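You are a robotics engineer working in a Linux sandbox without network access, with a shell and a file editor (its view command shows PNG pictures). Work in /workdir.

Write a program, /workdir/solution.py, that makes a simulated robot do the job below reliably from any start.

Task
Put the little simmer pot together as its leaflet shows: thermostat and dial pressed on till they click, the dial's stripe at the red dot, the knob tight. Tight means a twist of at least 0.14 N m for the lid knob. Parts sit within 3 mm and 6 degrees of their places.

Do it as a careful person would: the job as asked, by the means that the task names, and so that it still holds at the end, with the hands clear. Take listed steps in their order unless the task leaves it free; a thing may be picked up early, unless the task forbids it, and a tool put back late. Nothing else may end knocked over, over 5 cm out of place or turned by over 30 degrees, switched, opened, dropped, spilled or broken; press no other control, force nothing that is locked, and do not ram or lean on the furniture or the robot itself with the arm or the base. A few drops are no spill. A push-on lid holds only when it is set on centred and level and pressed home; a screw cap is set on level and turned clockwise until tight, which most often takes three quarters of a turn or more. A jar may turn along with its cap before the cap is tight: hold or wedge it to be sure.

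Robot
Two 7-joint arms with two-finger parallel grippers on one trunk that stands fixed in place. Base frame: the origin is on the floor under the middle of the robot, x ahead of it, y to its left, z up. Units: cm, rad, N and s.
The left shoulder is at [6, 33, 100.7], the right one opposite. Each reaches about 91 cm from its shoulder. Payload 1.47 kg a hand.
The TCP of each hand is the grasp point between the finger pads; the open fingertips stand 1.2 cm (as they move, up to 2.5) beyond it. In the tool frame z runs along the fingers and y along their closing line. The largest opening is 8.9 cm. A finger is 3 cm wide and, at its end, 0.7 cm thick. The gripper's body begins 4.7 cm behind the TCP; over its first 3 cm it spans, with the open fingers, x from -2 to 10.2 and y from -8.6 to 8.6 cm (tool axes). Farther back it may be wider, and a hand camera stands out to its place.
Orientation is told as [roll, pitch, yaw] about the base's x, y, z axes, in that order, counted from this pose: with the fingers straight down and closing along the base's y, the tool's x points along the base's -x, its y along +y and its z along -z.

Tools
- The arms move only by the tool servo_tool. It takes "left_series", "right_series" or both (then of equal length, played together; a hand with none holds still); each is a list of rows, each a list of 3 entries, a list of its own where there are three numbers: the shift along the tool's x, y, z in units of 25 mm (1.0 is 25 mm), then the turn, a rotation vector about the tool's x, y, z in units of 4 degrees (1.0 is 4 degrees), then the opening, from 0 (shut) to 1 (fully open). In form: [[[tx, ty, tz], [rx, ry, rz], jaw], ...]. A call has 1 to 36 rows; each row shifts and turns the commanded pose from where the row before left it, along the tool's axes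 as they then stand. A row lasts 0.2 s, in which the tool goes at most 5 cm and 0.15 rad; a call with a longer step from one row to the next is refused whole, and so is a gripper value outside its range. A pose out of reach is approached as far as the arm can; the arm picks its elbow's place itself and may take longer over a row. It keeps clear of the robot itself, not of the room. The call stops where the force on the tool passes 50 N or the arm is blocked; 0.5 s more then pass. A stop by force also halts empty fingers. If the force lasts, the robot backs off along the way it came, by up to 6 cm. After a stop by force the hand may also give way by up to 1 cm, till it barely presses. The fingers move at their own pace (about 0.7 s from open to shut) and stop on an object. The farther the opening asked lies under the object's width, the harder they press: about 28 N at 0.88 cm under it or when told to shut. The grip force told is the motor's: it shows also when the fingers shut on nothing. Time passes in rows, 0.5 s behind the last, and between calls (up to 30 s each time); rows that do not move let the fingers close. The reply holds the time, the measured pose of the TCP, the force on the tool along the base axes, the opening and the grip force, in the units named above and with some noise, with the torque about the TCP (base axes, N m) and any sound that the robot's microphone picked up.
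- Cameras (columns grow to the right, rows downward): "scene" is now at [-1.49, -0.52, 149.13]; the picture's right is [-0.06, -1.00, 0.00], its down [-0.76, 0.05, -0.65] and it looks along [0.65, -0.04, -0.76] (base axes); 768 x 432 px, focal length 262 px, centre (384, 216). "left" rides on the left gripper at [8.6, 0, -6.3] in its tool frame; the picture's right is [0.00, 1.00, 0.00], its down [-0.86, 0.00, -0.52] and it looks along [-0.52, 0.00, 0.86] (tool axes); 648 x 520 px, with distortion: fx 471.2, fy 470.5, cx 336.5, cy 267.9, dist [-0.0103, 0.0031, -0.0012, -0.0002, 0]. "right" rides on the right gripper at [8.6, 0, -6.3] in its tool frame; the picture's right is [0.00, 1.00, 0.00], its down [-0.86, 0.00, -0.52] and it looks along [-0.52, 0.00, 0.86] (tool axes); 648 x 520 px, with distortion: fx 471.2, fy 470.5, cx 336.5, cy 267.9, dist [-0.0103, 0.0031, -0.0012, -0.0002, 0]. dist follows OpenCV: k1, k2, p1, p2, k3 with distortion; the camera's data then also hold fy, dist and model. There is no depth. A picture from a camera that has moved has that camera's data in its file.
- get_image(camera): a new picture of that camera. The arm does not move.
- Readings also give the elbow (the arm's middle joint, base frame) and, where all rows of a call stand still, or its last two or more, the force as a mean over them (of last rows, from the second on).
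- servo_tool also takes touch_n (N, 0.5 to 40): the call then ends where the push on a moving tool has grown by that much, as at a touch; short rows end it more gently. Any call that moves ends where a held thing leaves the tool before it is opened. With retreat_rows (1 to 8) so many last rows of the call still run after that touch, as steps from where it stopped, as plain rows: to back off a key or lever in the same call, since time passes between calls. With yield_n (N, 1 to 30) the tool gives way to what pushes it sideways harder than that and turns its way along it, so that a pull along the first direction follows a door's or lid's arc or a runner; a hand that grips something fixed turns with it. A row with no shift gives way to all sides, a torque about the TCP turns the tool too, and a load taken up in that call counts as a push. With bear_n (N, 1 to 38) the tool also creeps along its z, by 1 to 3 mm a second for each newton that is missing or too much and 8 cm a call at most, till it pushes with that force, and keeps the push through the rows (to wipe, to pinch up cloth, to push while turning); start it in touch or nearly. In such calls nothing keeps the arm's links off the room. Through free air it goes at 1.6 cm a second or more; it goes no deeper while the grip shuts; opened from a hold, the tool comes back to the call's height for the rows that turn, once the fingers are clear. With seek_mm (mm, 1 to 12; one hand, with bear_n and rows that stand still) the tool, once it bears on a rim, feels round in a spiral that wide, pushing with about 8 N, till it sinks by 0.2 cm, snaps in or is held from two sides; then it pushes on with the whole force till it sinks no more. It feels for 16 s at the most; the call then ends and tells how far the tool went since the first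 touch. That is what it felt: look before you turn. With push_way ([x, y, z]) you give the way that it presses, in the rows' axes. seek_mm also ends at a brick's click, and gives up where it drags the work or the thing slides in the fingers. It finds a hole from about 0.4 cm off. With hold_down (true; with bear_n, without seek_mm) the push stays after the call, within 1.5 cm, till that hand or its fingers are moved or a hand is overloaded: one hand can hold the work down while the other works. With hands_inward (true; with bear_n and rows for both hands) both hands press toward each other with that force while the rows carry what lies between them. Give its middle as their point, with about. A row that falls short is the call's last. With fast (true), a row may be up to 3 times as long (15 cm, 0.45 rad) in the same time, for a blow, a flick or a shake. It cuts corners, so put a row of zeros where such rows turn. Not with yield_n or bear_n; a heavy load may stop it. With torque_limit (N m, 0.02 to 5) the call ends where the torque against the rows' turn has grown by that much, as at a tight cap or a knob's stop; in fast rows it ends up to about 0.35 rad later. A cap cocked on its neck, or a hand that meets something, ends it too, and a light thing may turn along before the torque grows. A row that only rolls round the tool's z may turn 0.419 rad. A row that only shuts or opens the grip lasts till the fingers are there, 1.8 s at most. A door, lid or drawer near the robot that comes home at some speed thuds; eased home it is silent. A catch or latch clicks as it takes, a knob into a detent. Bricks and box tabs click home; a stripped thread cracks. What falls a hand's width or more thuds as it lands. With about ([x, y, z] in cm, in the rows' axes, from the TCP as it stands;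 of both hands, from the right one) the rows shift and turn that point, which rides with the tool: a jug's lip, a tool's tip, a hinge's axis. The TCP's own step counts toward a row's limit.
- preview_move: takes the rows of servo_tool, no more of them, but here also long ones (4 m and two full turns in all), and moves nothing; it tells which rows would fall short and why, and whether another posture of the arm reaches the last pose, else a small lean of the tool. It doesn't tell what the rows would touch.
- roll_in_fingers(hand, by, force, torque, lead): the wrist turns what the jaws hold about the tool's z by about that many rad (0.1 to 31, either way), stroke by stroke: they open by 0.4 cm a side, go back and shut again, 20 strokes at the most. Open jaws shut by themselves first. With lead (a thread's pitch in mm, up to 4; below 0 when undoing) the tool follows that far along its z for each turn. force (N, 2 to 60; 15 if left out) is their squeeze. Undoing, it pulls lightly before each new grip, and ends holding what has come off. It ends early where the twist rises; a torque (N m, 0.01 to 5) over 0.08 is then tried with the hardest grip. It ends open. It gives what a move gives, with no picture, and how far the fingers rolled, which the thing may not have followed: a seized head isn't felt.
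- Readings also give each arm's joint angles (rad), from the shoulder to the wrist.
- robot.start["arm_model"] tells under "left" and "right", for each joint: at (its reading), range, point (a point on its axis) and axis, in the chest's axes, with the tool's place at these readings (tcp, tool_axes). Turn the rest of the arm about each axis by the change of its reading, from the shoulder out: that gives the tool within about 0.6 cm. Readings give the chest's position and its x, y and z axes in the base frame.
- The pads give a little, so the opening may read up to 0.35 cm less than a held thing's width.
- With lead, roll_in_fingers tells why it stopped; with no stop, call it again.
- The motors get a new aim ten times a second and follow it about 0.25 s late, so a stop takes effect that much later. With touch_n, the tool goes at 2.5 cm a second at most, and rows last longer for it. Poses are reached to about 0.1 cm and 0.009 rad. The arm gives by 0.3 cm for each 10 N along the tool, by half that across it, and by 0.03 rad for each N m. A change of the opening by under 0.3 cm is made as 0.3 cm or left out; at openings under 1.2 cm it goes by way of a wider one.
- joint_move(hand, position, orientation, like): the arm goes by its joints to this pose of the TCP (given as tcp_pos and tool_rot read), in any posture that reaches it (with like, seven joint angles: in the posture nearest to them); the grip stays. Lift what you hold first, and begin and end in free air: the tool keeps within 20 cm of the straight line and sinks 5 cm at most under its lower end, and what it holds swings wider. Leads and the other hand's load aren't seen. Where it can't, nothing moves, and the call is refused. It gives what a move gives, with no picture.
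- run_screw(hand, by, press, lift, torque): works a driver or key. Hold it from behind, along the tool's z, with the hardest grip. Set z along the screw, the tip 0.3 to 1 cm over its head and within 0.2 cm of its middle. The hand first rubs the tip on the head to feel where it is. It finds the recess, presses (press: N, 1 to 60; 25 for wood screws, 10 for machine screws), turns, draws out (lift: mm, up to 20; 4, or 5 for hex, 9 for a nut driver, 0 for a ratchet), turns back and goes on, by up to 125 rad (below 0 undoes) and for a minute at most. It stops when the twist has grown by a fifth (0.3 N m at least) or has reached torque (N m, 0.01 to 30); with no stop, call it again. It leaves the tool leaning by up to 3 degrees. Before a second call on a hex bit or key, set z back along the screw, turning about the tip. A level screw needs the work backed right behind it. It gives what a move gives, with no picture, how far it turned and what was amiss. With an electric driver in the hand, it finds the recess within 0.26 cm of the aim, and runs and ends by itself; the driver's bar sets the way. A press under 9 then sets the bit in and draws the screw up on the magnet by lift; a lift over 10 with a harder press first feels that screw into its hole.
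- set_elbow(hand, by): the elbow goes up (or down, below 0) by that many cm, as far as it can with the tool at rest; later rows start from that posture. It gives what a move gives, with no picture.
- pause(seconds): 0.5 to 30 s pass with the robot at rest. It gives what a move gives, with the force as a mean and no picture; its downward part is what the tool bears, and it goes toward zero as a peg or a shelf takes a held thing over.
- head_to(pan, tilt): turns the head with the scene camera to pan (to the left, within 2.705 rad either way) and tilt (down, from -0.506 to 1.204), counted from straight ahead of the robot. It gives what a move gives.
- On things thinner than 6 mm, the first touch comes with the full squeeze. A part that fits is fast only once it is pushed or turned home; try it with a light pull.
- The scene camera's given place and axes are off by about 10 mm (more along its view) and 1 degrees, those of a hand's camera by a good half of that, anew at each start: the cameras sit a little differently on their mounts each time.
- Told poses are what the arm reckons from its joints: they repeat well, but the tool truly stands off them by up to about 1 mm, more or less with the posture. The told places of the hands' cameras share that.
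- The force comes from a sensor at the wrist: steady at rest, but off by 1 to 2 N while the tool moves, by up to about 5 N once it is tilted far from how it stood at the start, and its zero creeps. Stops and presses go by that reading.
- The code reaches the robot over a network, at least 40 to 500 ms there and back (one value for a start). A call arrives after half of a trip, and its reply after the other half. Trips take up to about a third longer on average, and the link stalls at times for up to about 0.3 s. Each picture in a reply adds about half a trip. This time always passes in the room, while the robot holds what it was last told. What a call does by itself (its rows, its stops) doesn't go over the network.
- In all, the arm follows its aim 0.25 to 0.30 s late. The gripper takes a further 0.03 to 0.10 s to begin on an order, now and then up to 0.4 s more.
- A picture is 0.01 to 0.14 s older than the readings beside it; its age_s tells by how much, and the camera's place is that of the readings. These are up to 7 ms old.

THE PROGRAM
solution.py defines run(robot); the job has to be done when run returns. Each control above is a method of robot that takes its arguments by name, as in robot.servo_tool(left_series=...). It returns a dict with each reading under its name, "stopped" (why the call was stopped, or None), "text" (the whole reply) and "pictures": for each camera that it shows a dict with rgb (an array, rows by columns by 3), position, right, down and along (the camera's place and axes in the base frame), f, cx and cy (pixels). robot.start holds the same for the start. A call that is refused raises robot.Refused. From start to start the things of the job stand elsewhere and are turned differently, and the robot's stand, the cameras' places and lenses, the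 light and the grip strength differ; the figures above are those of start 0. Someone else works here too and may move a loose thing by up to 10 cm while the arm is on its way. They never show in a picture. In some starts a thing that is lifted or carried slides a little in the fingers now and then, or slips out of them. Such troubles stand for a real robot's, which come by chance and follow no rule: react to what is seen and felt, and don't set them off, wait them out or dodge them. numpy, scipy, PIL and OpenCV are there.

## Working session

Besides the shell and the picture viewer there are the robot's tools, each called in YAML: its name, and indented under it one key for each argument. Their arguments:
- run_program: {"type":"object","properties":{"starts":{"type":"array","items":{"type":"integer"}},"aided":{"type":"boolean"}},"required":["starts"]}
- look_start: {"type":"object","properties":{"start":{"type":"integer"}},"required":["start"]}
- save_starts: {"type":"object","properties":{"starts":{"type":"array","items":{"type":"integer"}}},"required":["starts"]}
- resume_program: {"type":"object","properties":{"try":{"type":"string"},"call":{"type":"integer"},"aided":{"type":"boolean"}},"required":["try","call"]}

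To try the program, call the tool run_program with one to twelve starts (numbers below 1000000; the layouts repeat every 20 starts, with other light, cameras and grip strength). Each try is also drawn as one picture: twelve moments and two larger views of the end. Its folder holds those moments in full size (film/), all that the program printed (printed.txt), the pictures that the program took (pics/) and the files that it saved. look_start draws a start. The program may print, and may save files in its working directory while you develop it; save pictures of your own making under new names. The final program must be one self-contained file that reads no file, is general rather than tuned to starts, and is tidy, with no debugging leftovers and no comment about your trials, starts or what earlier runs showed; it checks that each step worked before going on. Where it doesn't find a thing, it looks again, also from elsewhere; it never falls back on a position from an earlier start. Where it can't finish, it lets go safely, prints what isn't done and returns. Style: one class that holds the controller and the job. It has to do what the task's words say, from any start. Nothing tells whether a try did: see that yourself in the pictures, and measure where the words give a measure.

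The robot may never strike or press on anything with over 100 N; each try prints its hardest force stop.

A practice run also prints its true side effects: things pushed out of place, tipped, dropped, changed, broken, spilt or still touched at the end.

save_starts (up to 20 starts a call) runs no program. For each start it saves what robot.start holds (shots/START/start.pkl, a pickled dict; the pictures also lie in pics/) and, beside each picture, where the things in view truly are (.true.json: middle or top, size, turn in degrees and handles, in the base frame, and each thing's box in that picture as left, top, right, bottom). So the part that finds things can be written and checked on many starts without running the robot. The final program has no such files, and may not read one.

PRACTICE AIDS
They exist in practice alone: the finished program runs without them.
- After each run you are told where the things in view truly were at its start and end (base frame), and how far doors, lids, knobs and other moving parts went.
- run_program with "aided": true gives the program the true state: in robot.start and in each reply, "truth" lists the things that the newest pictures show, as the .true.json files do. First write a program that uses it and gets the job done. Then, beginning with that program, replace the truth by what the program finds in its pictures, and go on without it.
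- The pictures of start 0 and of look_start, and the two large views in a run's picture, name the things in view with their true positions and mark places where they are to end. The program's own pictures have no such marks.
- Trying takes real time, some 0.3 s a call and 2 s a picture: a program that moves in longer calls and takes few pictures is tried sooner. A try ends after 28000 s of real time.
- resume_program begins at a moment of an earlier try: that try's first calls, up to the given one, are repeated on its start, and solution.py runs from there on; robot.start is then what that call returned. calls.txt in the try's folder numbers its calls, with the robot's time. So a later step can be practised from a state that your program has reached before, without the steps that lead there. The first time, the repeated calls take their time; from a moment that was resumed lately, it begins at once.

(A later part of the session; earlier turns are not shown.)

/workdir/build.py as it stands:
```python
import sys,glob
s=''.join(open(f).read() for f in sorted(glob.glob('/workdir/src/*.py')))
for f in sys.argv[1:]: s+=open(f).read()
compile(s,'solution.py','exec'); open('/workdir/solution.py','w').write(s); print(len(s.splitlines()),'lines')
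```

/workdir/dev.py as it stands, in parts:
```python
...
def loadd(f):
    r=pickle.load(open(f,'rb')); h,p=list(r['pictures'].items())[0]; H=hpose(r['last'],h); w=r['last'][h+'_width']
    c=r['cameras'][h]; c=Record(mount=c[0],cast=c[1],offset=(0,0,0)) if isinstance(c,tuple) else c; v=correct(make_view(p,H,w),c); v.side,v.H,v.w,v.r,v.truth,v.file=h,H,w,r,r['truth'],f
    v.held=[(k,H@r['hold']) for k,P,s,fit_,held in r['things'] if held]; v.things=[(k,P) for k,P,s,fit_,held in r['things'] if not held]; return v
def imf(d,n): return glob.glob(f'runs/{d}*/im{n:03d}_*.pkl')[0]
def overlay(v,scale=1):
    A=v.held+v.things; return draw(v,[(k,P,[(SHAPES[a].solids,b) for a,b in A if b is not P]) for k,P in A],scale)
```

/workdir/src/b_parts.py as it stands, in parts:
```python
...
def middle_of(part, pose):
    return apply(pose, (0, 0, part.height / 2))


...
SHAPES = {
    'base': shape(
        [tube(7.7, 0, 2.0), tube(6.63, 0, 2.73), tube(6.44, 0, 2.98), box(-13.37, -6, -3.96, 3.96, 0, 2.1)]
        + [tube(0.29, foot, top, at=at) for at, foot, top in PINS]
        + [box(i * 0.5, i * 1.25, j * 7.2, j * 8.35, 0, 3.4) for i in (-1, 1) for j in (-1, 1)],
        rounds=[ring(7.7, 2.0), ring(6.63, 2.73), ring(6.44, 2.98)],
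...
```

```bash
cd /workdir && cat hook.py dev.py t23.py res.py; cut -c1-250 runs/021_start113/printed.txt | head -80
```

```text
# ---- development hooks
import pickle, time
np.set_printoptions(precision=2, suppress=True, linewidth=220)
def tpose(t):
    n=t['name'].split()[-1]; c=t['centre']; a=np.radians(t['yaw']); z=t['foot_top_z'][0]
    if n=='base': return n,frame((c[0]-2.9*np.sin(a),c[1]+2.9*np.cos(a),z),a+pi/2)
    if t['tilt']>135: return n,frame((c[0],c[1],z),a)
    if t['tilt']>45: return n,frame((c[0],c[1],z),a)@frame((-1.3,0,1),pitch=pi/2)
    return n,frame((c[0],c[1],z),a+{'dial':-pi/2,'shield':pi/2,'plate':pi/2}.get(n,0))
def six(p): return np.r_[p[:3,3],np.degrees(turn_of(p))]
LAST=[0]; _ff=fit_freely
def fit_freely(*a,**k):
    r=_ff(*a,**k); LAST[0]=r[1]; return r
class Spy:
    def __init__(s,robot): s.r=robot; s.start=robot.start; s.Refused=robot.Refused; s.pic=None; s.n=0
    def __getattr__(s,k):
        f=getattr(s.r,k)
        def g(**a):
            s.n+=1; out=f(**a)
            if k=='get_image': s.pic=out
            return out
        return g
class Dev(PotBuilder):
    shots=0
    def log(s,*a): print('[%d t%.0f]'%(s.robot.n,s.now['t']),*a,flush=True)
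    def call(s,control,**a):
        if s.now['t']>LIMIT: raise TimeoutError
        try: r=super().call(control,**a)
        except Setback as e: s.log('REFUSED',e,a.get('position'),a.get('like')); raise
        extra={k:v for k,v in s.now.items() if k not in s.robot.start and k not in('pictures','truth') and v}
        if (r and 'as much as was asked' not in r) or s.now.get('heard') or VERBOSE: s.log(control,'STOP '+r[:110] if r else '',six(s.pose()),'F',s.reading('force'),'w',s.reading('width'),'HEARD',s.now.get('heard'))
        return r
    def look(s):
        v=super().look(); s.shots+=1; v.n=s.shots; v.truth=[(*tpose(t),t) for t in s.robot.pic.get('truth') or []]
        pickle.dump(dict(pictures=s.robot.pic['pictures'],truth=s.robot.pic.get('truth'),last={k:x for k,x in s.now.items() if k!='pictures'},camera=s.cameras[s.hand],
            things=[(t.kind,t.pose,t.score,t.fitted,t is s.held) for t in s.things],hold=getattr(s,'hold',None),area=s.area,leaflet=s.leaflet,table=s.table,cameras=s.cameras,call=s.robot.n),open('im%03d_%s.pkl'%(s.shots,s.hand),'wb'))
        s.view=v; return v
    def err(s,kind,pose):
        T=[p for k,p,t in s.view.truth if k==kind]
        if not T: return ''
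        p=min(T,key=lambda p:apart(p,pose)); per=SHAPES[kind].period
        return 'err %s %.1f'%(pose[:3,3]-p[:3,3],np.degrees(wrap(heading(pose)-heading(p),per)) if per else 0)
    def survey(s):
        super().survey(); s.log('area',s.area,'leaflet',six(s.leaflet),'missing',s.missing(),[(h,six(c.mount),c.offset) for h,c in s.cameras.items()])
        s.log(' '.join('%s(%.0f,%.0f)%s%.2f'%(t.kind,*t.pose[:2,3],'L' if tilt(t.pose)>1 else '',t.score) for t in s.things))
    def plan(s,things,*a,**k):
        t0=time.time(); p=super().plan(things,*a,**k)
        s.log('plan',things[0].kind,p and (p.hand,'cost %.1f'%p.cost,'at',p.thing.pose[:2,3],'s%.2f'%p.thing.score,'yaw %.2f>%.2f tilt %.2f>%.2f'%(heading(p.start@p.grip),heading(p.target@p.grip),tilt(p.start@p.grip),tilt(p.target@p.grip)),s.err(p.thing.kind,p.thing.pose)),'%.1fs'%(time.time()-t0)); return p
    def measure_hold(s,view,*a):
        h=s.hold; r=super().measure_hold(view,*a); s.log('im',view.n,'hold',s.held.kind,LAST[0],'w',s.reading('width'),six(frame((0,0,1.6))@s.hold@inv(h)@frame((0,0,-1.6))),s.err(s.held.kind,s.pose()@s.hold)); return r
    def measure_host(s,view,host,*a):
        h=host.pose; r=super().measure_host(view,host,*a); s.log('im',view.n,'host',host.kind,LAST[0],six(inv(h)@host.pose),s.err(host.kind,host.pose)); return r
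    def lower(s,goal,slow,touch):
        r=super().lower(goal,slow,touch)
        if s.held: s.log('lowered',s.held.kind,'touch' if r else 'free','rel base',six(inv(s.base.pose)@s.pose()@s.hold),'F',s.reading('force'),'w',s.reading('width'))
        return r
    def inspect(s,step,thing):
        seat,ok=super().inspect(step,thing); o=inv(seat)@thing.pose; s.log('im',s.view.n,'inspect',thing.kind,'OK' if ok else 'BAD',thing.score,middle_of(thing.part,o)-(0,0,thing.part.height/2),six(o)[3:],s.err(thing.kind,thing.pose)); return seat,ok
    def lid_offset(s):
        r=super().lid_offset(); s.log('lid offset',r); return r
    def rub(s,seat,radius,angles):
        top=s.pose()[2,3]; r=super().rub(seat,radius,angles); s.log('rub',radius,'dz %.2f'%(s.pose()[2,3]-top),six(inv(s.base.pose)@s.pose()@s.hold)[:3],'F',s.reading('force')); return r
    def state(s):
        return [] and [(t['centre'][:2] if 'rock' in t['name'] else t['foot_top_z'][0],t['yaw']) for t in (s.robot.get_image(camera='scene').get('truth') or []) if t['name'].split()[-1] in('knob','lid','crock')]
    def bear(s,hand,force):
        f=np.array(s.now[hand+'_force']); n=s.robot.n; super().bear(hand,force)
        if s.robot.n>n: s.log('screw bear',f,'>',np.array(s.now[hand+'_force']),s.robot.n-n)
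    def twist_about(s,axis):
        r=super().twist_about(axis); s.tw=getattr(s,'tw',[])+[r]; return r
    def tighten(s,axis,slack):
        a=s.state(); s.log('screw before',np.array(s.tw),a); s.tw=[]; r=super().tighten(axis,slack); s.log('screw tighten',np.array(s.tw)-slack,'F',s.reading('force'),s.state()); s.tw=[]; return r
    def turn_knob(s,*a):
        s.tw=[]; s.log('screw start',s.state()); super().turn_knob(*a); s.log('screw end',s.state())
    def plan_screwing(s,*a):
        t0=time.time(); p=super().plan_screwing(*a); s.log('screwplan',p[0],'yaw %.2f tilt %.2f'%(heading(p[1]),tilt(p[1])),len(p[3]),'tilt %.2f'%tilt(p[3][0]),'%.1fs'%(time.time()-t0)); return p
VERBOSE=False; LIMIT=1700
def run(robot):
    d=Dev(Spy(robot))
    try: d.build()
    except TimeoutError: print('TIME GUARD')
    T=robot.get_image(camera='scene').get('truth') or []
    print('\n'*3+'END',[(t['name'].split()[-1],t['tilt']) for t in T if t['tilt']>1]); print(' '*2500)
import glob,pickle,os,time,sys
exec(''.join(open('/workdir/src/'+f).read() for f in ('a_geom.py','b_parts.py','c_vision.py','d_arm.py')))
from mont import mont
np.set_printoptions(precision=2,suppress=True,linewidth=200)
def hpose(last,h):
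    r,p,y=last[h+'_tool_rot']; return frame(last[h+'_tcp_pos'],y,p,r)
def loadv(f,mount=None):
    r=pickle.load(open(f,'rb')); h,p=list(r['pictures'].items())[0]; v=correct(make_view(p,np.eye(4),8.8),Record(mount=np.eye(4),offset=(0,0,0),cast=(0,0))); v.hand=h; v.truth=r.get('truth'); v.file=f
    if 'last' in r: v.H=hpose(r['last'],h); v.w=r['last'][h+'_width']
    else:
        C=frame((-8.62,0,6.27)); C[:3,:3]=np.array([[0,1,0],[0.856,0,0.517],[0.517,0,-0.856]]).T; v.H=v.told@inv(C); v.w=8.87
    pass; v.blockers=[(hand_solids(v.w)[:8],v.H)]
    if mount is not None: v.pose=v.told@mount[h]
    return v
def draw(v,items,scale=2,crop=None,g=0.65):
    im=cv2.resize((255*(np.clip(v.rgb[...,::-1],0,255)/255)**g).astype('u1'),None,fx=scale,fy=scale,interpolation=cv2.INTER_CUBIC); A=[]
    for k,pose,*b in items:
        part=SHAPES[k]; P,n=contour(v,part,part.edges,pose,*b)
        if not len(P): continue
        px=project(v,apply(pose,P)); o,c=match(v,px,n,2); A.append(px)
        for p,oo,cc in zip(px,o,c): cv2.circle(im,tuple(np.round((p+0.5)*scale-0.5).astype(int)),1,(0,255,0) if abs(oo)<0.8 and cc>0.4 else (0,255,255) if cc>0.4 else (0,0,255),-1)
    if crop and A:
        A=np.vstack(A); lo=np.maximum(A.min(0)-12,0)*scale; hi=(A.max(0)+12)*scale; im=im[int(lo[1]):int(hi[1]),int(lo[0]):int(hi[0])]
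        s=crop/max(im.shape); im=cv2.resize(im,None,fx=s,fy=s,interpolation=cv2.INTER_AREA)
    return im
def tpose(t):
    n=t['name'].split()[-1]; c=t['centre']; a=np.radians(t['yaw'])
    if n=='base': return n,frame((c[0]-2.9*np.sin(a),c[1]+2.9*np.cos(a),74),a+pi/2)
    if t['tilt']>45: return n,frame((c[0],c[1],74),a)@frame((-1.3,0,1),pitch=pi/2)
    return n,frame((c[0],c[1],74),a+{'dial':-pi/2,'shield':pi/2,'plate':pi/2}.get(n,0))
def loadd(f):
    r=pickle.load(open(f,'rb')); h,p=list(r['pictures'].items())[0]; H=hpose(r['last'],h); w=r['last'][h+'_width']
    c=r['cameras'][h]; c=Record(mount=c[0],cast=c[1],offset=(0,0,0)) if isinstance(c,tuple) else c; v=correct(make_view(p,H,w),c); v.side,v.H,v.w,v.r,v.truth,v.file=h,H,w,r,r['truth'],f
    v.held=[(k,H@r['hold']) for k,P,s,fit_,held in r['things'] if held]; v.things=[(k,P) for k,P,s,fit_,held in r['things'] if not held]; return v
def imf(d,n): return glob.glob(f'runs/{d}*/im{n:03d}_*.pkl')[0]
def overlay(v,scale=1):
    A=v.held+v.things; return draw(v,[(k,P,[(SHAPES[a].solids,b) for a,b in A if b is not P]) for k,P in A],scale)
import glob,pickle,sys,time
exec(''.join(open(f).read() for f in sorted(glob.glob('/workdir/src/*.py'))))
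np.set_printoptions(precision=2,suppress=True,linewidth=200)
def load(f):
    r=pickle.load(open(f,'rb')); h,p=list(r['pictures'].items())[0]; L=r['last']; H=frame(L[h+'_tcp_pos'],*L[h+'_tool_rot'][::-1])
    b=PotBuilder.__new__(PotBuilder); b.table,b.area,b.leaflet,b.held=r['table'],r['area'],r['leaflet'],None; b.things=[]
    for k,P,s,fi,he in r['things']:
        t=thing_at(k,P,s); t.fitted=fi; b.things.append(t)
        if he: b.held=t
    return b,correct(make_view(p,H,L[h+'_width']),r['cameras'][h]),r
if __name__=='__main__':
  for n in range(56,76):
    b,v,r=load(glob.glob('runs/019_start108/im%03d*'%n)[0]); t0=time.time()
    print(n,[(middle_of(t.part,t.pose),'%.2f %.2f'%(heading(t.pose),t.score)) for t in b.finds(v,'crock',(1.125,0))],'true share %.2f'%sight_share(v,SHAPES['crock'],frame((50.75,-23.2,b.table))@resting('crock',1.125,0)),'%.1fs'%(time.time()-t0))
# usage: res.py RUN IMAGE_NO TASK_INDEX : builds a solution that goes on from the state saved with that picture
import sys,glob,pickle,base64,os
d,n,k=sys.argv[1],int(sys.argv[2]),int(sys.argv[3]); r=pickle.load(open(glob.glob(f'runs/{d}/im{n:03d}_*')[0],'rb')); S=pickle.load(open('shots/%d/start.pkl'%(int(d.split('start')[1])%20),'rb'))
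st=dict(hand=list(r['pictures'])[0],start={x:S[x] for x in('arm_model','chest position','chest axes')},**{x:r[x] for x in('things','area','leaflet','table','cameras')})
open('/tmp/res_hook.py','w').write('''
import base64
ST=pickle.loads(base64.b64decode(%r)); FIRST=%d
class Res(Dev):
    def survey(s):
        s.hand,s.parked=ST['hand'],True; s.area,s.leaflet,s.table,s.cameras=(ST[x] for x in('area','leaflet','table','cameras'))
        for h in SIDES: s.jaws[h]=max(s.now[h+'_width'],3)
        for k,P,sc,fi,he in ST['things']:
            t=thing_at(k,P,0 if he else sc); t.fitted=fi; t.level={'shell':2.17,'crock':5.67,'lid':12.97}.get(k,0); s.things.append(t)
        s.base=s.things[0]; s.count=0; s.recover()
    def attempt(s,action,*a):
        if a:
            s.count+=1
            if s.count<=FIRST: return
        return super().attempt(action,*a)
def run(robot):
    global LIMIT
    spy=Spy(robot); spy.start={**ST['start'],**robot.start}; LIMIT=robot.start['t']+%d; d=Res(spy)
    try: d.build()
    except TimeoutError: print('TIME GUARD')
    print(' '*2500)
'''%(base64.b64encode(pickle.dumps(st)),k,int(sys.argv[4]) if len(sys.argv)>4 else 600))
os.system('python3 build.py hook.py /tmp/res_hook.py')
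[28 t58] area [ 41.16 104.41 -48.5   51.  ] leaflet [84.41 -5.25 74.09  0.    0.   10.31] missing [] [('right', array([ 0.28,  0.07, -0.84,  0.1 , -0.37, -0.2 ]), array([-0.09, -0.01,  0.03])), ('left', array([ 0.38, -0.01, -0.17, -0.  , -1.06,  1.28
[28 t58] base(69,1)0.69 spacer(51,3)0.90 spacer(45,-9)0.84 spacer(49,-3)0.84 lid(71,-39)0.81 crock(65,-20)0.79 handle(49,-20)0.75 shell(69,21)0.73 handle(48,-35)0.73 knob(49,-25)0.70 shield(75,40)0.68 dial(54,-41)0.68 thermostat(49,19)0.67 plate(52,4
[28 t58] plan dial ('right', 'cost 5.6', 'at', array([ 54.2, -40.8]), 's0.68', 'yaw -1.72>0.87 tilt 0.30>0.30', '') 1.0s
[31 t94] plan dial ('right', 'cost 5.0', 'at', array([ 54.11, -40.85]), 's0.63', 'yaw -1.74>0.87 tilt 0.30>0.30', '') 1.9s
the dial is not in the fingers as it should be
[64 t169] plan dial None 0.8s
[64 t169] plan dial None 0.9s
[64 t169] plan dial None 1.1s
[64 t169] plan dial None 0.9s
no way to bring the dial to its place
[66 t190] plan dial None 1.3s
[66 t190] plan dial None 2.9s
[66 t190] plan dial None 1.6s
[66 t190] plan dial None 1.3s
no way to bring the dial to its place
[68 t209] plan dial None 0.8s
[68 t209] plan dial None 0.9s
[68 t209] plan dial None 0.9s
[68 t209] plan dial None 0.9s
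no way to bring the dial to its place
[70 t227] plan dial None 1.2s
[70 t227] plan dial None 0.8s
[70 t227] plan dial None 0.8s
[70 t227] plan dial None 0.8s
no way to bring the dial to its place
[72 t243] plan dial None 0.7s
[72 t243] plan dial None 0.8s
[72 t243] plan dial None 0.9s
[72 t243] plan dial None 0.8s
no way to bring the dial to its place
[74 t259] plan dial None 0.7s
[74 t259] plan dial None 0.7s
[74 t259] plan dial None 1.1s
[74 t259] plan dial None 0.9s
no way to bring the dial to its place
[76 t275] plan dial None 0.7s
[76 t275] plan dial None 0.8s
[76 t275] plan dial None 0.9s
[76 t275] plan dial None 0.8s
no way to bring the dial to its place
Not done: place the dial, click the dial, place the shield, place the thermostat, click the thermostat, place the spacer, place the spacer, place the spacer, place the plate, place the shell, place the handle, place the handle, place the crock, place



END []
                                                                                                                                                                                                                                                          
```

```bash
cd /workdir && cut -c1-200 runs/021_start113/calls.txt | sed -n 26,66p; cat > /tmp/v1.py <<'E'
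from dev import *
d=sys.argv[1]; ims=[]
for n in map(int,sys.argv[2:]):
    v=loadd(imf(d,n)); im=overlay(v); cv2.putText(im,'%d %s call %d'%(n,v.side,v.r['call']),(5,20),0,0.7,(255,255,255),2); ims.append(im)
    print(n,v.side,v.r['call'],[(k,middle_of(SHAPES[k],P).round(1).tolist(),round(s,2)) for k,P,s,f,h in v.r['things'] if k in os.environ.get('K','dial').split()])
while len(ims)%3: ims.append(0*ims[0])
cv2.imwrite('v/a.png',np.vstack([np.hstack(ims[i:i+3]) for i in range(0,len(ims),3)]))
E
cp /tmp/v1.py ov.py; python3 ov.py 021_start113 14 15 16 17 18 19 20 25 26
```

```text
26 57.1 s get_image
27 58.5 s joint_move
28 58.7 s get_image
29 91.5 s joint_move
30 94.0 s joint_move
31 94.2 s get_image
32 98.6 s servo_tool
33 99.7 s servo_tool
34 105.8 s servo_tool
35 106.7 s servo_tool
36 107.6 s servo_tool
37 108.5 s servo_tool
38 109.8 s servo_tool
39 110.7 s servo_tool
40 112.6 s servo_tool
41 115.6 s joint_move
42 115.7 s get_image
43 122.1 s joint_move
44 122.3 s get_image
45 126.3 s servo_tool
46 126.5 s get_image
47 129.9 s joint_move
48 130.1 s get_image
49 134.4 s joint_move
50 134.6 s get_image
51 138.1 s joint_move
52 138.3 s get_image
53 143.2 s joint_move
54 145.6 s joint_move
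55 145.8 s get_image
56 150.1 s joint_move
57 150.2 s get_image
58 155.4 s joint_move
59 155.6 s get_image
60 160.8 s joint_move
61 160.9 s get_image
62 166.7 s joint_move
63 169.3 s joint_move
64 169.5 s get_image
65 190.5 s joint_move
66 190.7 s get_image
14 right 31 [('dial', [54.2, -40.8, 75.0], np.float64(0.68))]
15 right 42 [('dial', [54.1, -40.9, 75.0], 0)]
16 right 44 [('dial', [54.1, -40.9, 75.0], 0)]
17 right 46 [('dial', [54.1, -40.9, 75.0], 0.0)]
18 right 48 [('dial', [54.1, -40.9, 75.0], 0.0)]
19 right 50 [('dial', [54.1, -40.9, 75.0], 0.0)]
20 right 52 [('dial', [54.1, -40.9, 75.0], 0.0)]
25 right 64 [('dial', [54.1, -40.9, 75.0], 0.0)]
26 right 66 [('dial', [46.3, -45.3, 75.0], np.float64(0.65))]
```

View /workdir/v/a.png

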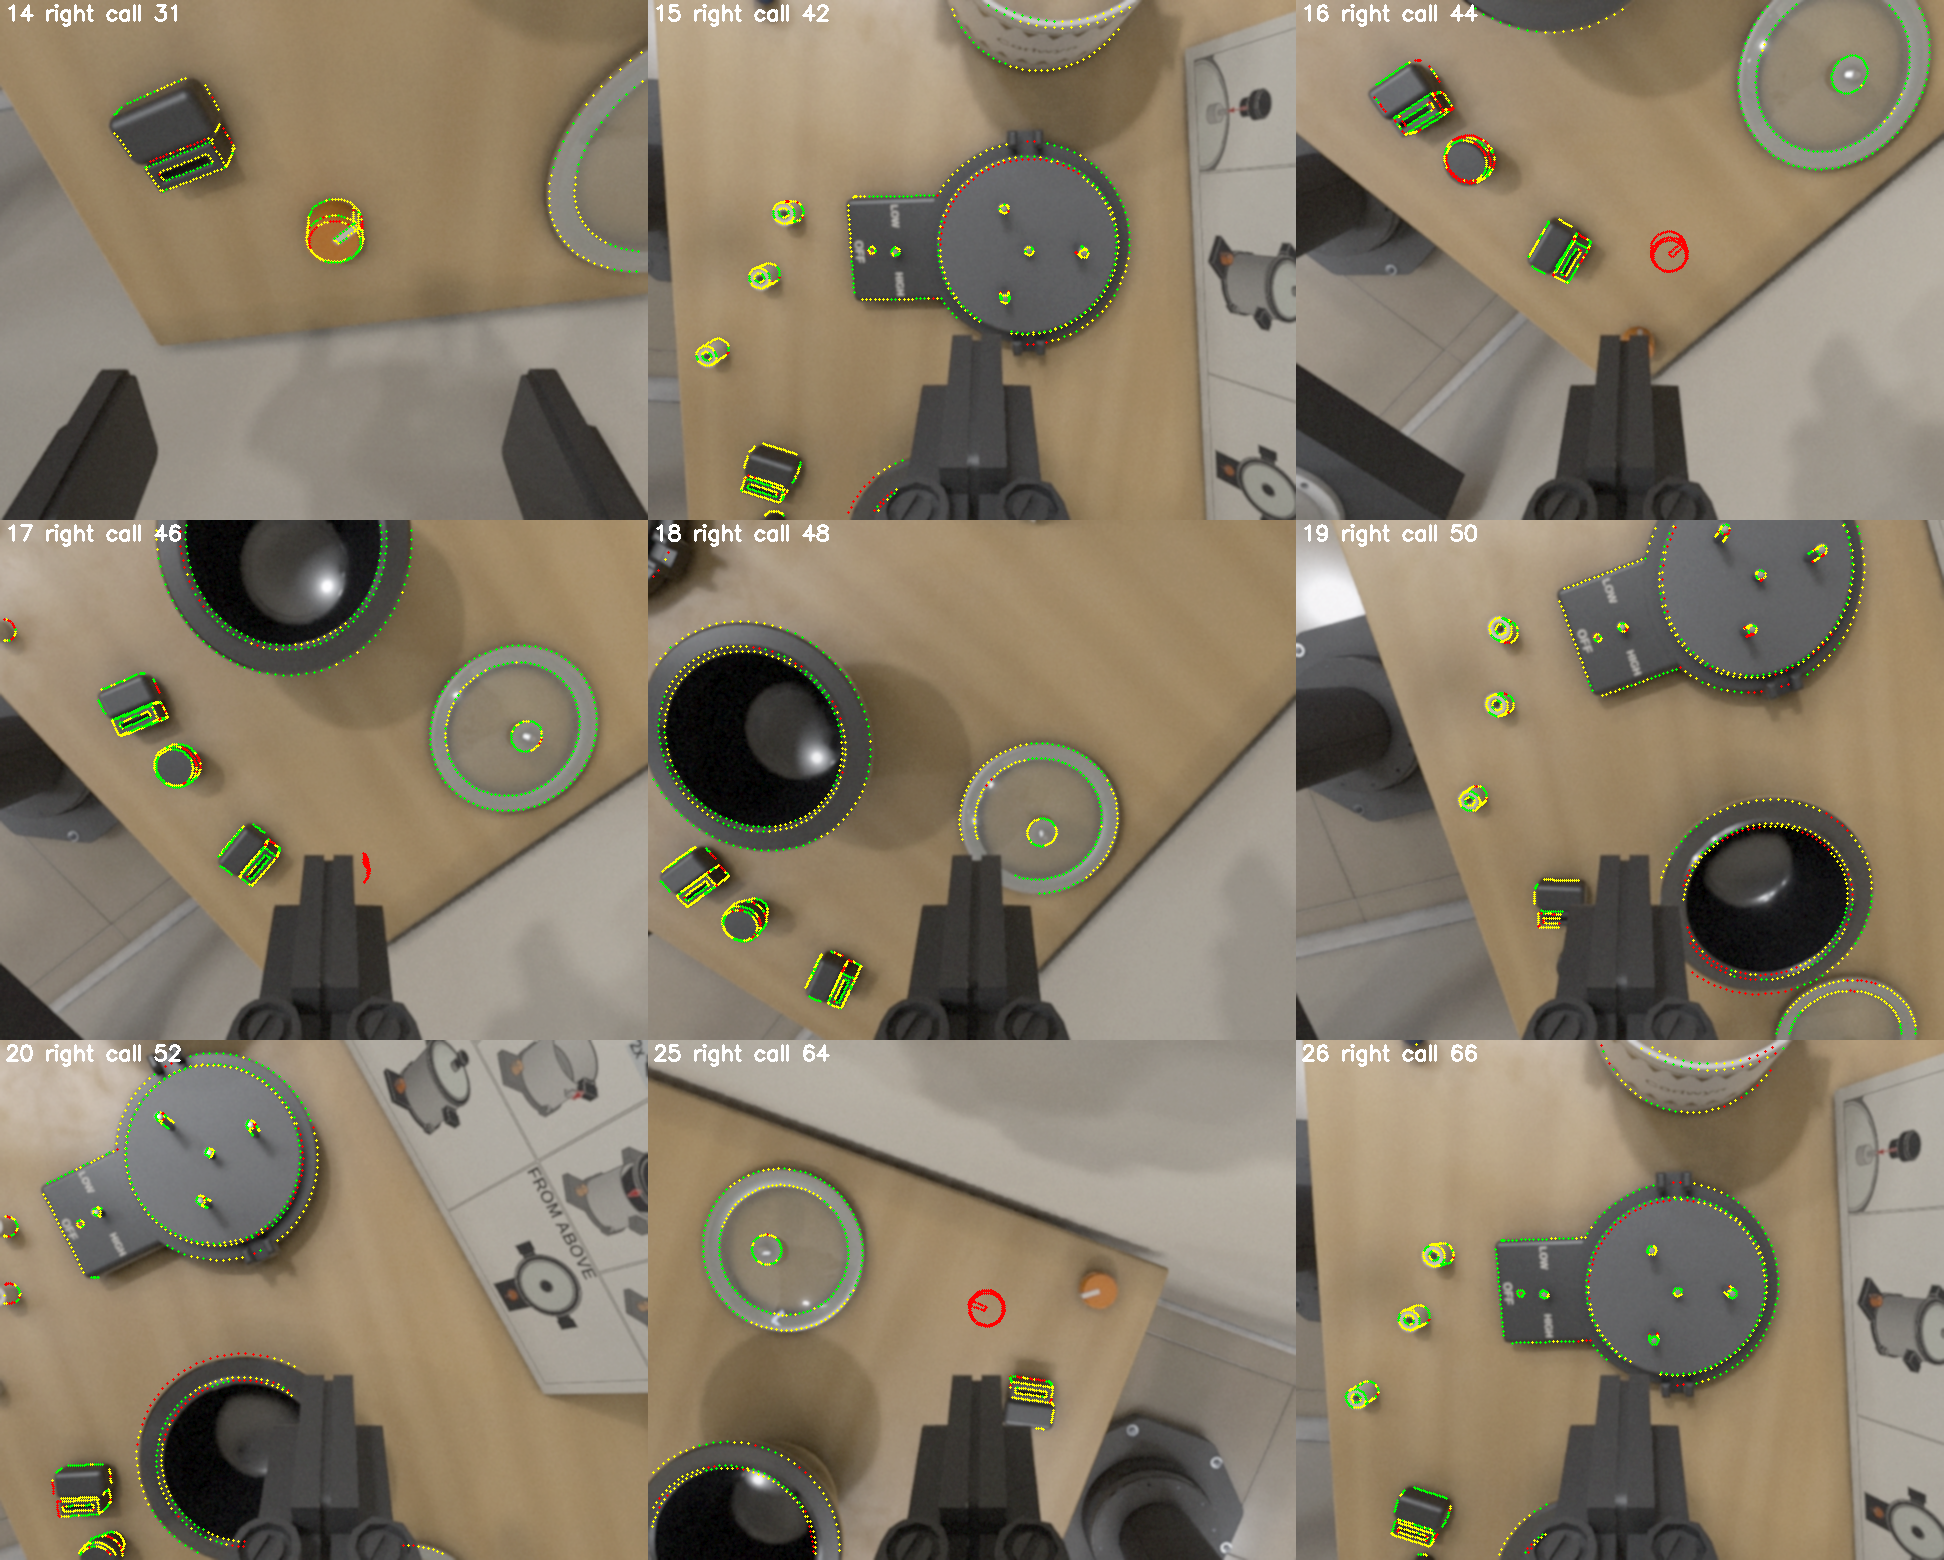

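```bash
cd /workdir && cat src/b_parts.py; K="dial crock knob handle" python3 ov.py 021_start116 19 20 21 22 23 24
```

```text
UPRIGHT, ON_SIDE, ON_TOP = (0, 0), (pi / 2, 0), (pi, 0)


def shape(solids, rounds=(), marks=(), period=0.0, rims=(), tint='grey', cap=(), rests=(), lean=0.3,
          play=(0.04, 0.03, 0.2, 0, 0, 0.02), **more):
    """A part.

    rounds: its edges that look alike at any turn;  marks: those that tell its turn, which repeats after `period`
    rims: the radii of its circles at the height `rim_z`;  least: the share of its edges that has to be found
    tint: its colour, seen round the circle `patch` (radius, z);  cap: a circle on its steel cap
    play: how it tends to shift in the fingers
    rests: the ways (pitch, turn about its own axis) other than upright in which it may come to lie
    lean: how far from such a rest it may be let go and still fall into it
    """
    solids = np.array(solids, float)
    rounds, marks = (np.vstack([np.zeros((0, 10)), *edges]) for edges in (rounds, marks))
    edges = np.vstack([rounds, marks])
    radius = norm(edges[:, :2], axis=1).max()
    return Record(solids=solids, corners=corners(solids), rounds=rounds, marks=marks, edges=edges, period=period,
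                  rims=rims, tint=tint, cap=cap, rests=[UPRIGHT, *rests], lean=lean, play=play,
                  height=solids[:, 6].max(), radius=radius, small=radius < 3, **more)


def all_round(width, z, aside=0.0):
    """The grasps of a round part: where the fingertips' middle goes, and how wide the part is there."""
    return [(frame(yaw=yaw) @ frame((0, y, z)), width) for yaw in TURNS for y in {-aside, aside}]


def middle_of(part, pose):
    return apply(pose, (0, 0, part.height / 2))


TURNS = np.arange(24) * pi / 12
POSTS = [polar(3.6, k * 2 * pi / 3) for k in range(3)]
DIAL_PIN = (-9.7, 0)
PINS = [(at, 3.0, 5.43) for at in POSTS] + [((0, 0), 3.0, 3.99), (DIAL_PIN, 2.1, 3.08)]
PANEL = box_edges(-13.37, -6, -3.96, 3.96, 0, 2.1, 0.47)
SHELL_FITTINGS = [(side * a, side * b, -half, half, foot, top) for side in (-1, 1) for a, b, half, foot, top in (
    (6.8, 8.54, 1.58, 7.5, 7.68), (7.69, 7.99, 1.18, 7.68, 9.45), (6.9, 8.15, 0.44, 0, 1.1))]

SOCKET = np.vstack(4 * [ring(0.34, 0)])
RIM_PLAY = (0.04, 0.04, 0.2, 0.02, 0.04, 0.015)

SHAPES = {
    'base': shape(
        [tube(7.7, 0, 2.0), tube(6.63, 0, 2.73), tube(6.44, 0, 2.98), box(-13.37, -6, -3.96, 3.96, 0, 2.1)]
        + [tube(0.29, foot, top, at=at) for at, foot, top in PINS]
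        + [box(i * 0.5, i * 1.25, j * 7.2, j * 8.35, 0, 3.4) for i in (-1, 1) for j in (-1, 1)],
        rounds=[ring(7.7, 2.0), ring(6.63, 2.73), ring(6.44, 2.98)],
        marks=[PANEL[PANEL[:, 8] >= 0], ring(0.25, 2.16, at=(-11.65, 0))]
        + [edge for at, foot, top in PINS for edge in (flanks(0.29, foot + 0.3, top, at), ring(0.29, top, at=at))],
        period=2 * pi, rims=(7.7,), rim_z=2.0, patch=(5, 3), least=0.45),
    'dial': shape(
        [tube(1.4, 0, 1.53), tube(1.27, 0, 1.8)],
        rounds=[ring(1.4, 1.53), ring(1.27, 1.8), ring(1.4, 0), flanks(1.4, 0.1, 1.53), SOCKET],
        marks=[outline_at(0.1, 1.46, -0.19, 0.19, 1.81)]
        + [line((1.46, y, 0.4), (1.46, y, 1.7)) for y in (-0.19, 0.19)],
        period=2 * pi, rims=(1.36,), rim_z=1.6, tint='orange', patch=(1.2, 0.9), least=0.35,
        grasps=all_round(2.8, 0.45), rests=(ON_SIDE, ON_TOP)),
    'shield': shape(
        [tube(6.11, 0, 1.42, 5.8), tube(6.11, 0, 0.13, 1.1)],
        rounds=[ring(6.11, 1.42), ring(5.8, 1.42), ring(6.11, 0), ring(5.8, 0.13), ring(1.1, 0.13)],
        marks=[ring(0.38, 0.13, at=at) for at in POSTS],
        period=2 * pi / 3, rims=(6.11, 5.8), rim_z=1.42, tint='gold', patch=(2.4, 0.2), least=0.38,
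        grasps=all_round(0.4, 0.42, 5.95), play=RIM_PLAY),
    'thermostat': shape(
        [tube(0.99, 0, 2.2), tube(0.89, 0, 2.59)],
        rounds=[ring(0.99, 0), ring(0.99, 2.2), ring(0.89, 2.59), flanks(0.99, 0, 2.2), SOCKET],
        rims=(0.95,), rim_z=2.5, tint='blue', patch=(0.8, 0.3), cap=(0.89, 2.4), least=0.5,
        grasps=all_round(2.0, 0.9), rests=(ON_SIDE, ON_TOP)),
    'spacer': shape(
        [tube(0.8, 0, 1.8, 0.36)],
        rounds=[ring(0.8, 1.8), ring(0.36, 1.8), ring(0.8, 0), flanks(0.8, 0, 1.8)],
        rims=(0.8, 0.36), rim_z=1.8, patch=(0.58, 1.8), least=0.5, grasps=all_round(1.6, 0.5), rests=(ON_SIDE,), lean=0.5),
    'plate': shape(
        [tube(5.6, 0, 2.1, 5.3), tube(5.6, 0, 0.69, 1.13)],
        rounds=[ring(5.6, 2.1), ring(5.3, 2.1), ring(5.6, 0), ring(5.3, 0.69), ring(1.13, 0.69)],
        marks=[ring(0.375, 0.69, at=at) for at in POSTS],
        period=2 * pi / 3, rims=(5.6, 5.3), rim_z=2.1, patch=(2.4, 0.7), least=0.38,
        grasps=all_round(0.4, 0.98, 5.45), play=RIM_PLAY),
    'shell': shape(
        [tube(7.0, 0.2, 10.28, 6.68)] + [box(*size) for size in SHELL_FITTINGS],
        rounds=[ring(7.0, 10.28), ring(6.68, 10.28), ring(7.0, 0.2), ring(6.68, 0.2), flanks(7.0, 0.2, 10.28)],
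        marks=[box_edges(*size) for size in SHELL_FITTINGS],
        period=pi, rims=(7.0, 6.68), rim_z=10.28, patch=(6.84, 10.28), least=0.33,
        grasps=all_round(0.4, 8.0, 6.84), play=RIM_PLAY),
    'handle': shape(
        [box(-1.83, -0.45, -1.67, 1.67, 0, 1.98), box(-0.52, 1.78, -2.07, 2.07, 0, 2.0)],
        marks=[box_edges(-1.83, -0.57, -1.67, 1.67, 0, 1.98), box_edges(-0.52, 1.78, -2.07, 2.07, 0, 2.0, 0.52),
               outline_at(-1.42, -0.98, -1.24, 1.24, 1.98)],
        period=2 * pi, rim_z=1.2, patch=(1.2, 1.5), least=0.55,
        grasps=[(frame((0.63, 0, 0.5), yaw), 4.1) for yaw in (0, pi)]
        + [(frame((0, 0, 0.5), yaw), 3.6) for yaw in (-pi / 2, pi / 2)],
        rests=(ON_SIDE, (pi / 2, pi / 2), (pi / 2, pi))),
    'crock': shape(
        [tube(7.39, 7.3, 7.76, 5.8), tube(6.1, 4, 7.76, 5.5), tube(5.0, 0, 4)],
        rounds=[ring(7.39, 7.76), ring(5.63, 7.98), ring(5.89, 8.16), ring(3.7, 0)],
        rims=(7.39, 5.63), rim_z=7.85, tint='dark', patch=(5.0, 7.9), least=0.38,
        grasps=all_round(2.0, 6.5, 6.43), play=(0.04, 0.05, 0.2, 0.08, 0.04, 0.02), rests=((1.125, 0),)),
    'lid': shape(
        [tube(6.42, 0.6, 0.75, 5.2), tube(1.1, 2.4, 3.66), tube(0.3, 3.6, 4.8)],
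        rounds=[ring(6.42, 0.93), ring(5.2, 0.76), ring(1.1, 3.66)],
        rims=(6.42, 5.2), rim_z=0.85, patch=(5.8, 0.85), least=0.48, grasps=all_round(2.2, 2.55)),
    'knob': shape(
        [tube(1.6, 1.49, 2.47), tube(1.4, 1.49, 2.7), tube(1.05, 0, 1.49)],
        rounds=[ring(1.6, 2.47), ring(1.4, 2.7), ring(1.6, 1.49), ring(1.05, 0), flanks(1.6, 1.49, 2.47),
                flanks(1.05, 0, 1.49), SOCKET],
        rims=(1.6,), rim_z=2.2, patch=(1.0, 2.6), least=0.5,
        grasps=all_round(3.2, 1.1), rests=(ON_SIDE, (1.22, 0), ON_TOP)),
}
LEAFLET_WIDTH = 42.0
LEAFLET = np.array([box(z / 2 - 1.2, 19, -23.5, 23.5, 0, z + 2) for z in range(0, 25, 2)])


def step(kind, host, seat, depth, finish=None):
    """A step of the leaflet: a part goes to a seat on its host, the last `depth` cm straight down."""
    return Record(kind=kind, host=host, seat=seat, depth=depth, finish=finish)


STEPS = [step('dial', 'base', frame((*DIAL_PIN, 2.3), pi), 1.0, 'click'),
         step('shield', 'base', frame((0, 0, 3.0)), 2.7),
         step('thermostat', 'base', frame((0, 0, 3.1)), 1.2, 'click'),
         *[step('spacer', 'base', frame((*at, 3.17)), 2.5) for at in POSTS],
         step('plate', 'base', frame((0, 0, 4.97)), 0.8),
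         step('shell', 'base', frame((0, 0, 2.17), pi / 2), 5.0),
         *[step('handle', 'shell', frame(yaw=yaw) @ frame((9.02, 0, 7.7)), 2.7) for yaw in (0, pi)],
         step('crock', 'shell', frame((0, 0, 3.5)), 7.2),
         step('lid', 'crock', frame((0, 0, 7.3)), 1.0),
         step('knob', 'lid', frame((0, 0, 4.1)), 0.8, 'screw')]
COUNTS = {kind: sum(each.kind == kind for each in STEPS) for kind in SHAPES}
PADS = (0, 0, -1.6)
SPARE_OPENING = 1.3


def fingertip(width):
    """How far the fingertips stand beyond the TCP at an opening."""
    return np.sqrt(5.5 ** 2 - (width / 2 - 0.9035) ** 2) - 3.004


def hand_solids(width):
    """Finger plates, their backs and links, then body, the box on its back and camera."""
    tip, half = fingertip(width), width / 2
    fingers = [box(-x, x, side * half, side * (half + thick), foot, top) for side in (-1, 1)
               for x, thick, foot, top in ((1.5, 0.7, -tip, 4 - tip), (0.8, 1.3, 0.75 - tip, 3), (1, 2.8, 2.4, 4),
                                           (1, 4.3, 3.7, 7))]
    return np.array(fingers + [box(-3, 3, -4.7, 4.7, 4.6, 14), box(3, 5.3, -2, 2, 7.5, 12),
                               box(-10.2, -3, -1.8, 1.8, 4.7, 9)])


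@cache
def hand_points(width):
    """Points all over a hand, closer together on its fingers."""
    points = []
    for _, x, y, a, b, foot, top in hand_solids(width):
        ends = ((x - a, x + a), (y - b, y + b), (foot, top))
        spacing = 0.55 if foot < 2 else 1.6
        points += product(*(np.linspace(low, high, int((high - low) / spacing) + 2) for low, high in ends))
    return np.array(points)


def overlap(a, b):
    """Whether two things claim the same place on the table."""
    small, large = sorted((a, b), key=lambda thing: thing.part.radius)
    middle = middle_of(small.part, small.pose)
    span = norm(middle[:2] - middle_of(large.part, large.pose)[:2])
    return (span < 0.85 * sum(max(thing.part.rims, default=1.7) for thing in (a, b))
            or distance(large.part.solids, apply(inv(large.pose), [middle]))[0] < 0.3)


@cache
def resting(kind, pitch, turn):
    """The pose of a part that is tipped over by the pitch and touches the table, with its middle over the origin."""
    part, pose = SHAPES[kind], frame(pitch=pitch) @ frame(yaw=turn)
    lowest = apply(pose, part.rounds[:, :3] if len(part.rounds) else part.corners)[:, 2].min() if pitch else 0
    return shifted(pose, -middle_of(part, pose)[0], 0, -lowest)


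def rest_of(thing):
    return max(thing.part.rests, key=lambda rest: resting(thing.kind, *rest)[2, :3] @ thing.pose[2, :3])


@cache
def grips_of(kind, rest):
    """The poses, in a part's own frame, in which a hand can take it, each with the part's width there and
    with a cost where the fingertips reach only a little way past its middle."""
    part, lying, tipped = SHAPES[kind], np.eye(4), rest[0] > 0 and SHAPES[kind].small
    grasps = product(part.grasps, (0, 0.15, 0.3, 0.45, 0.6, 0.75, -0.15, -0.3))
    if tipped:
        lying = resting(kind, *rest)
        x, y, _ = apply(lying, part.corners).T
        across = [(frame((x.min() + up, 0, 0.3), yaw), np.ptp(y)) for up in (1.3, 1.6, 2.0) for yaw in (0, pi)]
        others = [(frame((aside, 0, 0.3), yaw), np.ptp(y)) for aside in (-1, -0.4) for yaw in (0, pi)]
        if rest != ON_TOP:
            others += [(frame((0, aside, 0.3), yaw), part.height) for aside in (-0.8, 0, 0.8) for yaw in (-pi / 2, pi / 2)]
        grasps = [*product(across, (-0.6, -0.45, -0.3, -0.15, 0, 0.2, 0.45, 0.7, 0.85, 1)),
                  *product(others, (-0.3, 0, 0.2, 0.45, 0.7))]
    grips, waist = [], np.outer(np.linspace(*part.solids[0, 5:], 7), (0, 0, 1))
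    for (place, width), pitch in grasps:
        rise = fingertip(width) * np.cos(pitch) + 1.5 * abs(np.sin(pitch))
        grip = inv(lying) @ place @ frame((1.4 * np.sin(pitch), 0, rise), pitch=pitch)
        x, _, z = apply(inv(grip), waist).T
        depth = np.minimum(z + fingertip(width), 1.5 - abs(x)).max() + 0.4 * (width == part.height) if tipped else 1
        if depth > 0.2 and distance(part.solids, apply(grip, hand_points(round(width + SPARE_OPENING, 1)))).min() > 0.15:
            grips.append((grip, width, 3 * max(0.6 - depth, 0)))
    return grips
19 right 52 [('crock', [47.2, -19.0, 78.0], np.float64(0.81)), ('handle', [33.4, -26.7, 75.1], np.float64(0.79)), ('handle', [32.8, -15.9, 75.1], np.float64(0.79)), ('knob', [25.0, -19.9, 75.5], np.float64(0.77)), ('dial', [41.4, -30.5, 75.0], np.float64(0.7))]
20 right 54 [('crock', [47.2, -19.0, 78.0], np.float64(0.81)), ('handle', [32.8, -15.9, 75.1], np.float64(0.79)), ('knob', [25.0, -19.9, 75.5], np.float64(0.77)), ('handle', [33.3, -27.0, 75.1], np.float64(0.77)), ('dial', [41.4, -30.7, 75.0], np.float64(0.71))]
21 right 60 [('crock', [47.2, -19.0, 78.0], np.float64(0.81)), ('handle', [32.8, -15.9, 75.1], np.float64(0.79)), ('knob', [25.0, -19.9, 75.5], np.float64(0.77)), ('handle', [33.3, -27.0, 75.1], np.float64(0.79)), ('dial', [41.3, -30.8, 75.0], np.float64(0.68))]
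22 right 62 [('crock', [47.2, -19.0, 78.0], np.float64(0.81)), ('handle', [32.8, -15.9, 75.1], np.float64(0.79)), ('knob', [25.1, -19.8, 75.5], np.float64(0.78)), ('handle', [33.3, -27.0, 75.1], np.float64(0.79)), ('dial', [41.3, -30.8, 75.0], np.float64(0.68))]
23 right 68 [('crock', [47.2, -19.0, 78.0], np.float64(0.81)), ('handle', [32.8, -15.9, 75.1], np.float64(0.79)), ('knob', [25.1, -19.8, 75.5], np.float64(0.78)), ('handle', [33.2, -27.0, 75.1], np.float64(0.79)), ('dial', [41.3, -30.8, 75.0], np.float64(0.67))]
24 right 70 [('crock', [47.2, -19.0, 78.0], np.float64(0.81)), ('handle', [32.8, -15.9, 75.1], np.float64(0.79)), ('knob', [25.1, -19.9, 75.5], np.float64(0.79)), ('handle', [33.2, -27.0, 75.1], np.float64(0.79)), ('dial', [41.3, -30.8, 75.0], np.float64(0.67))]
```

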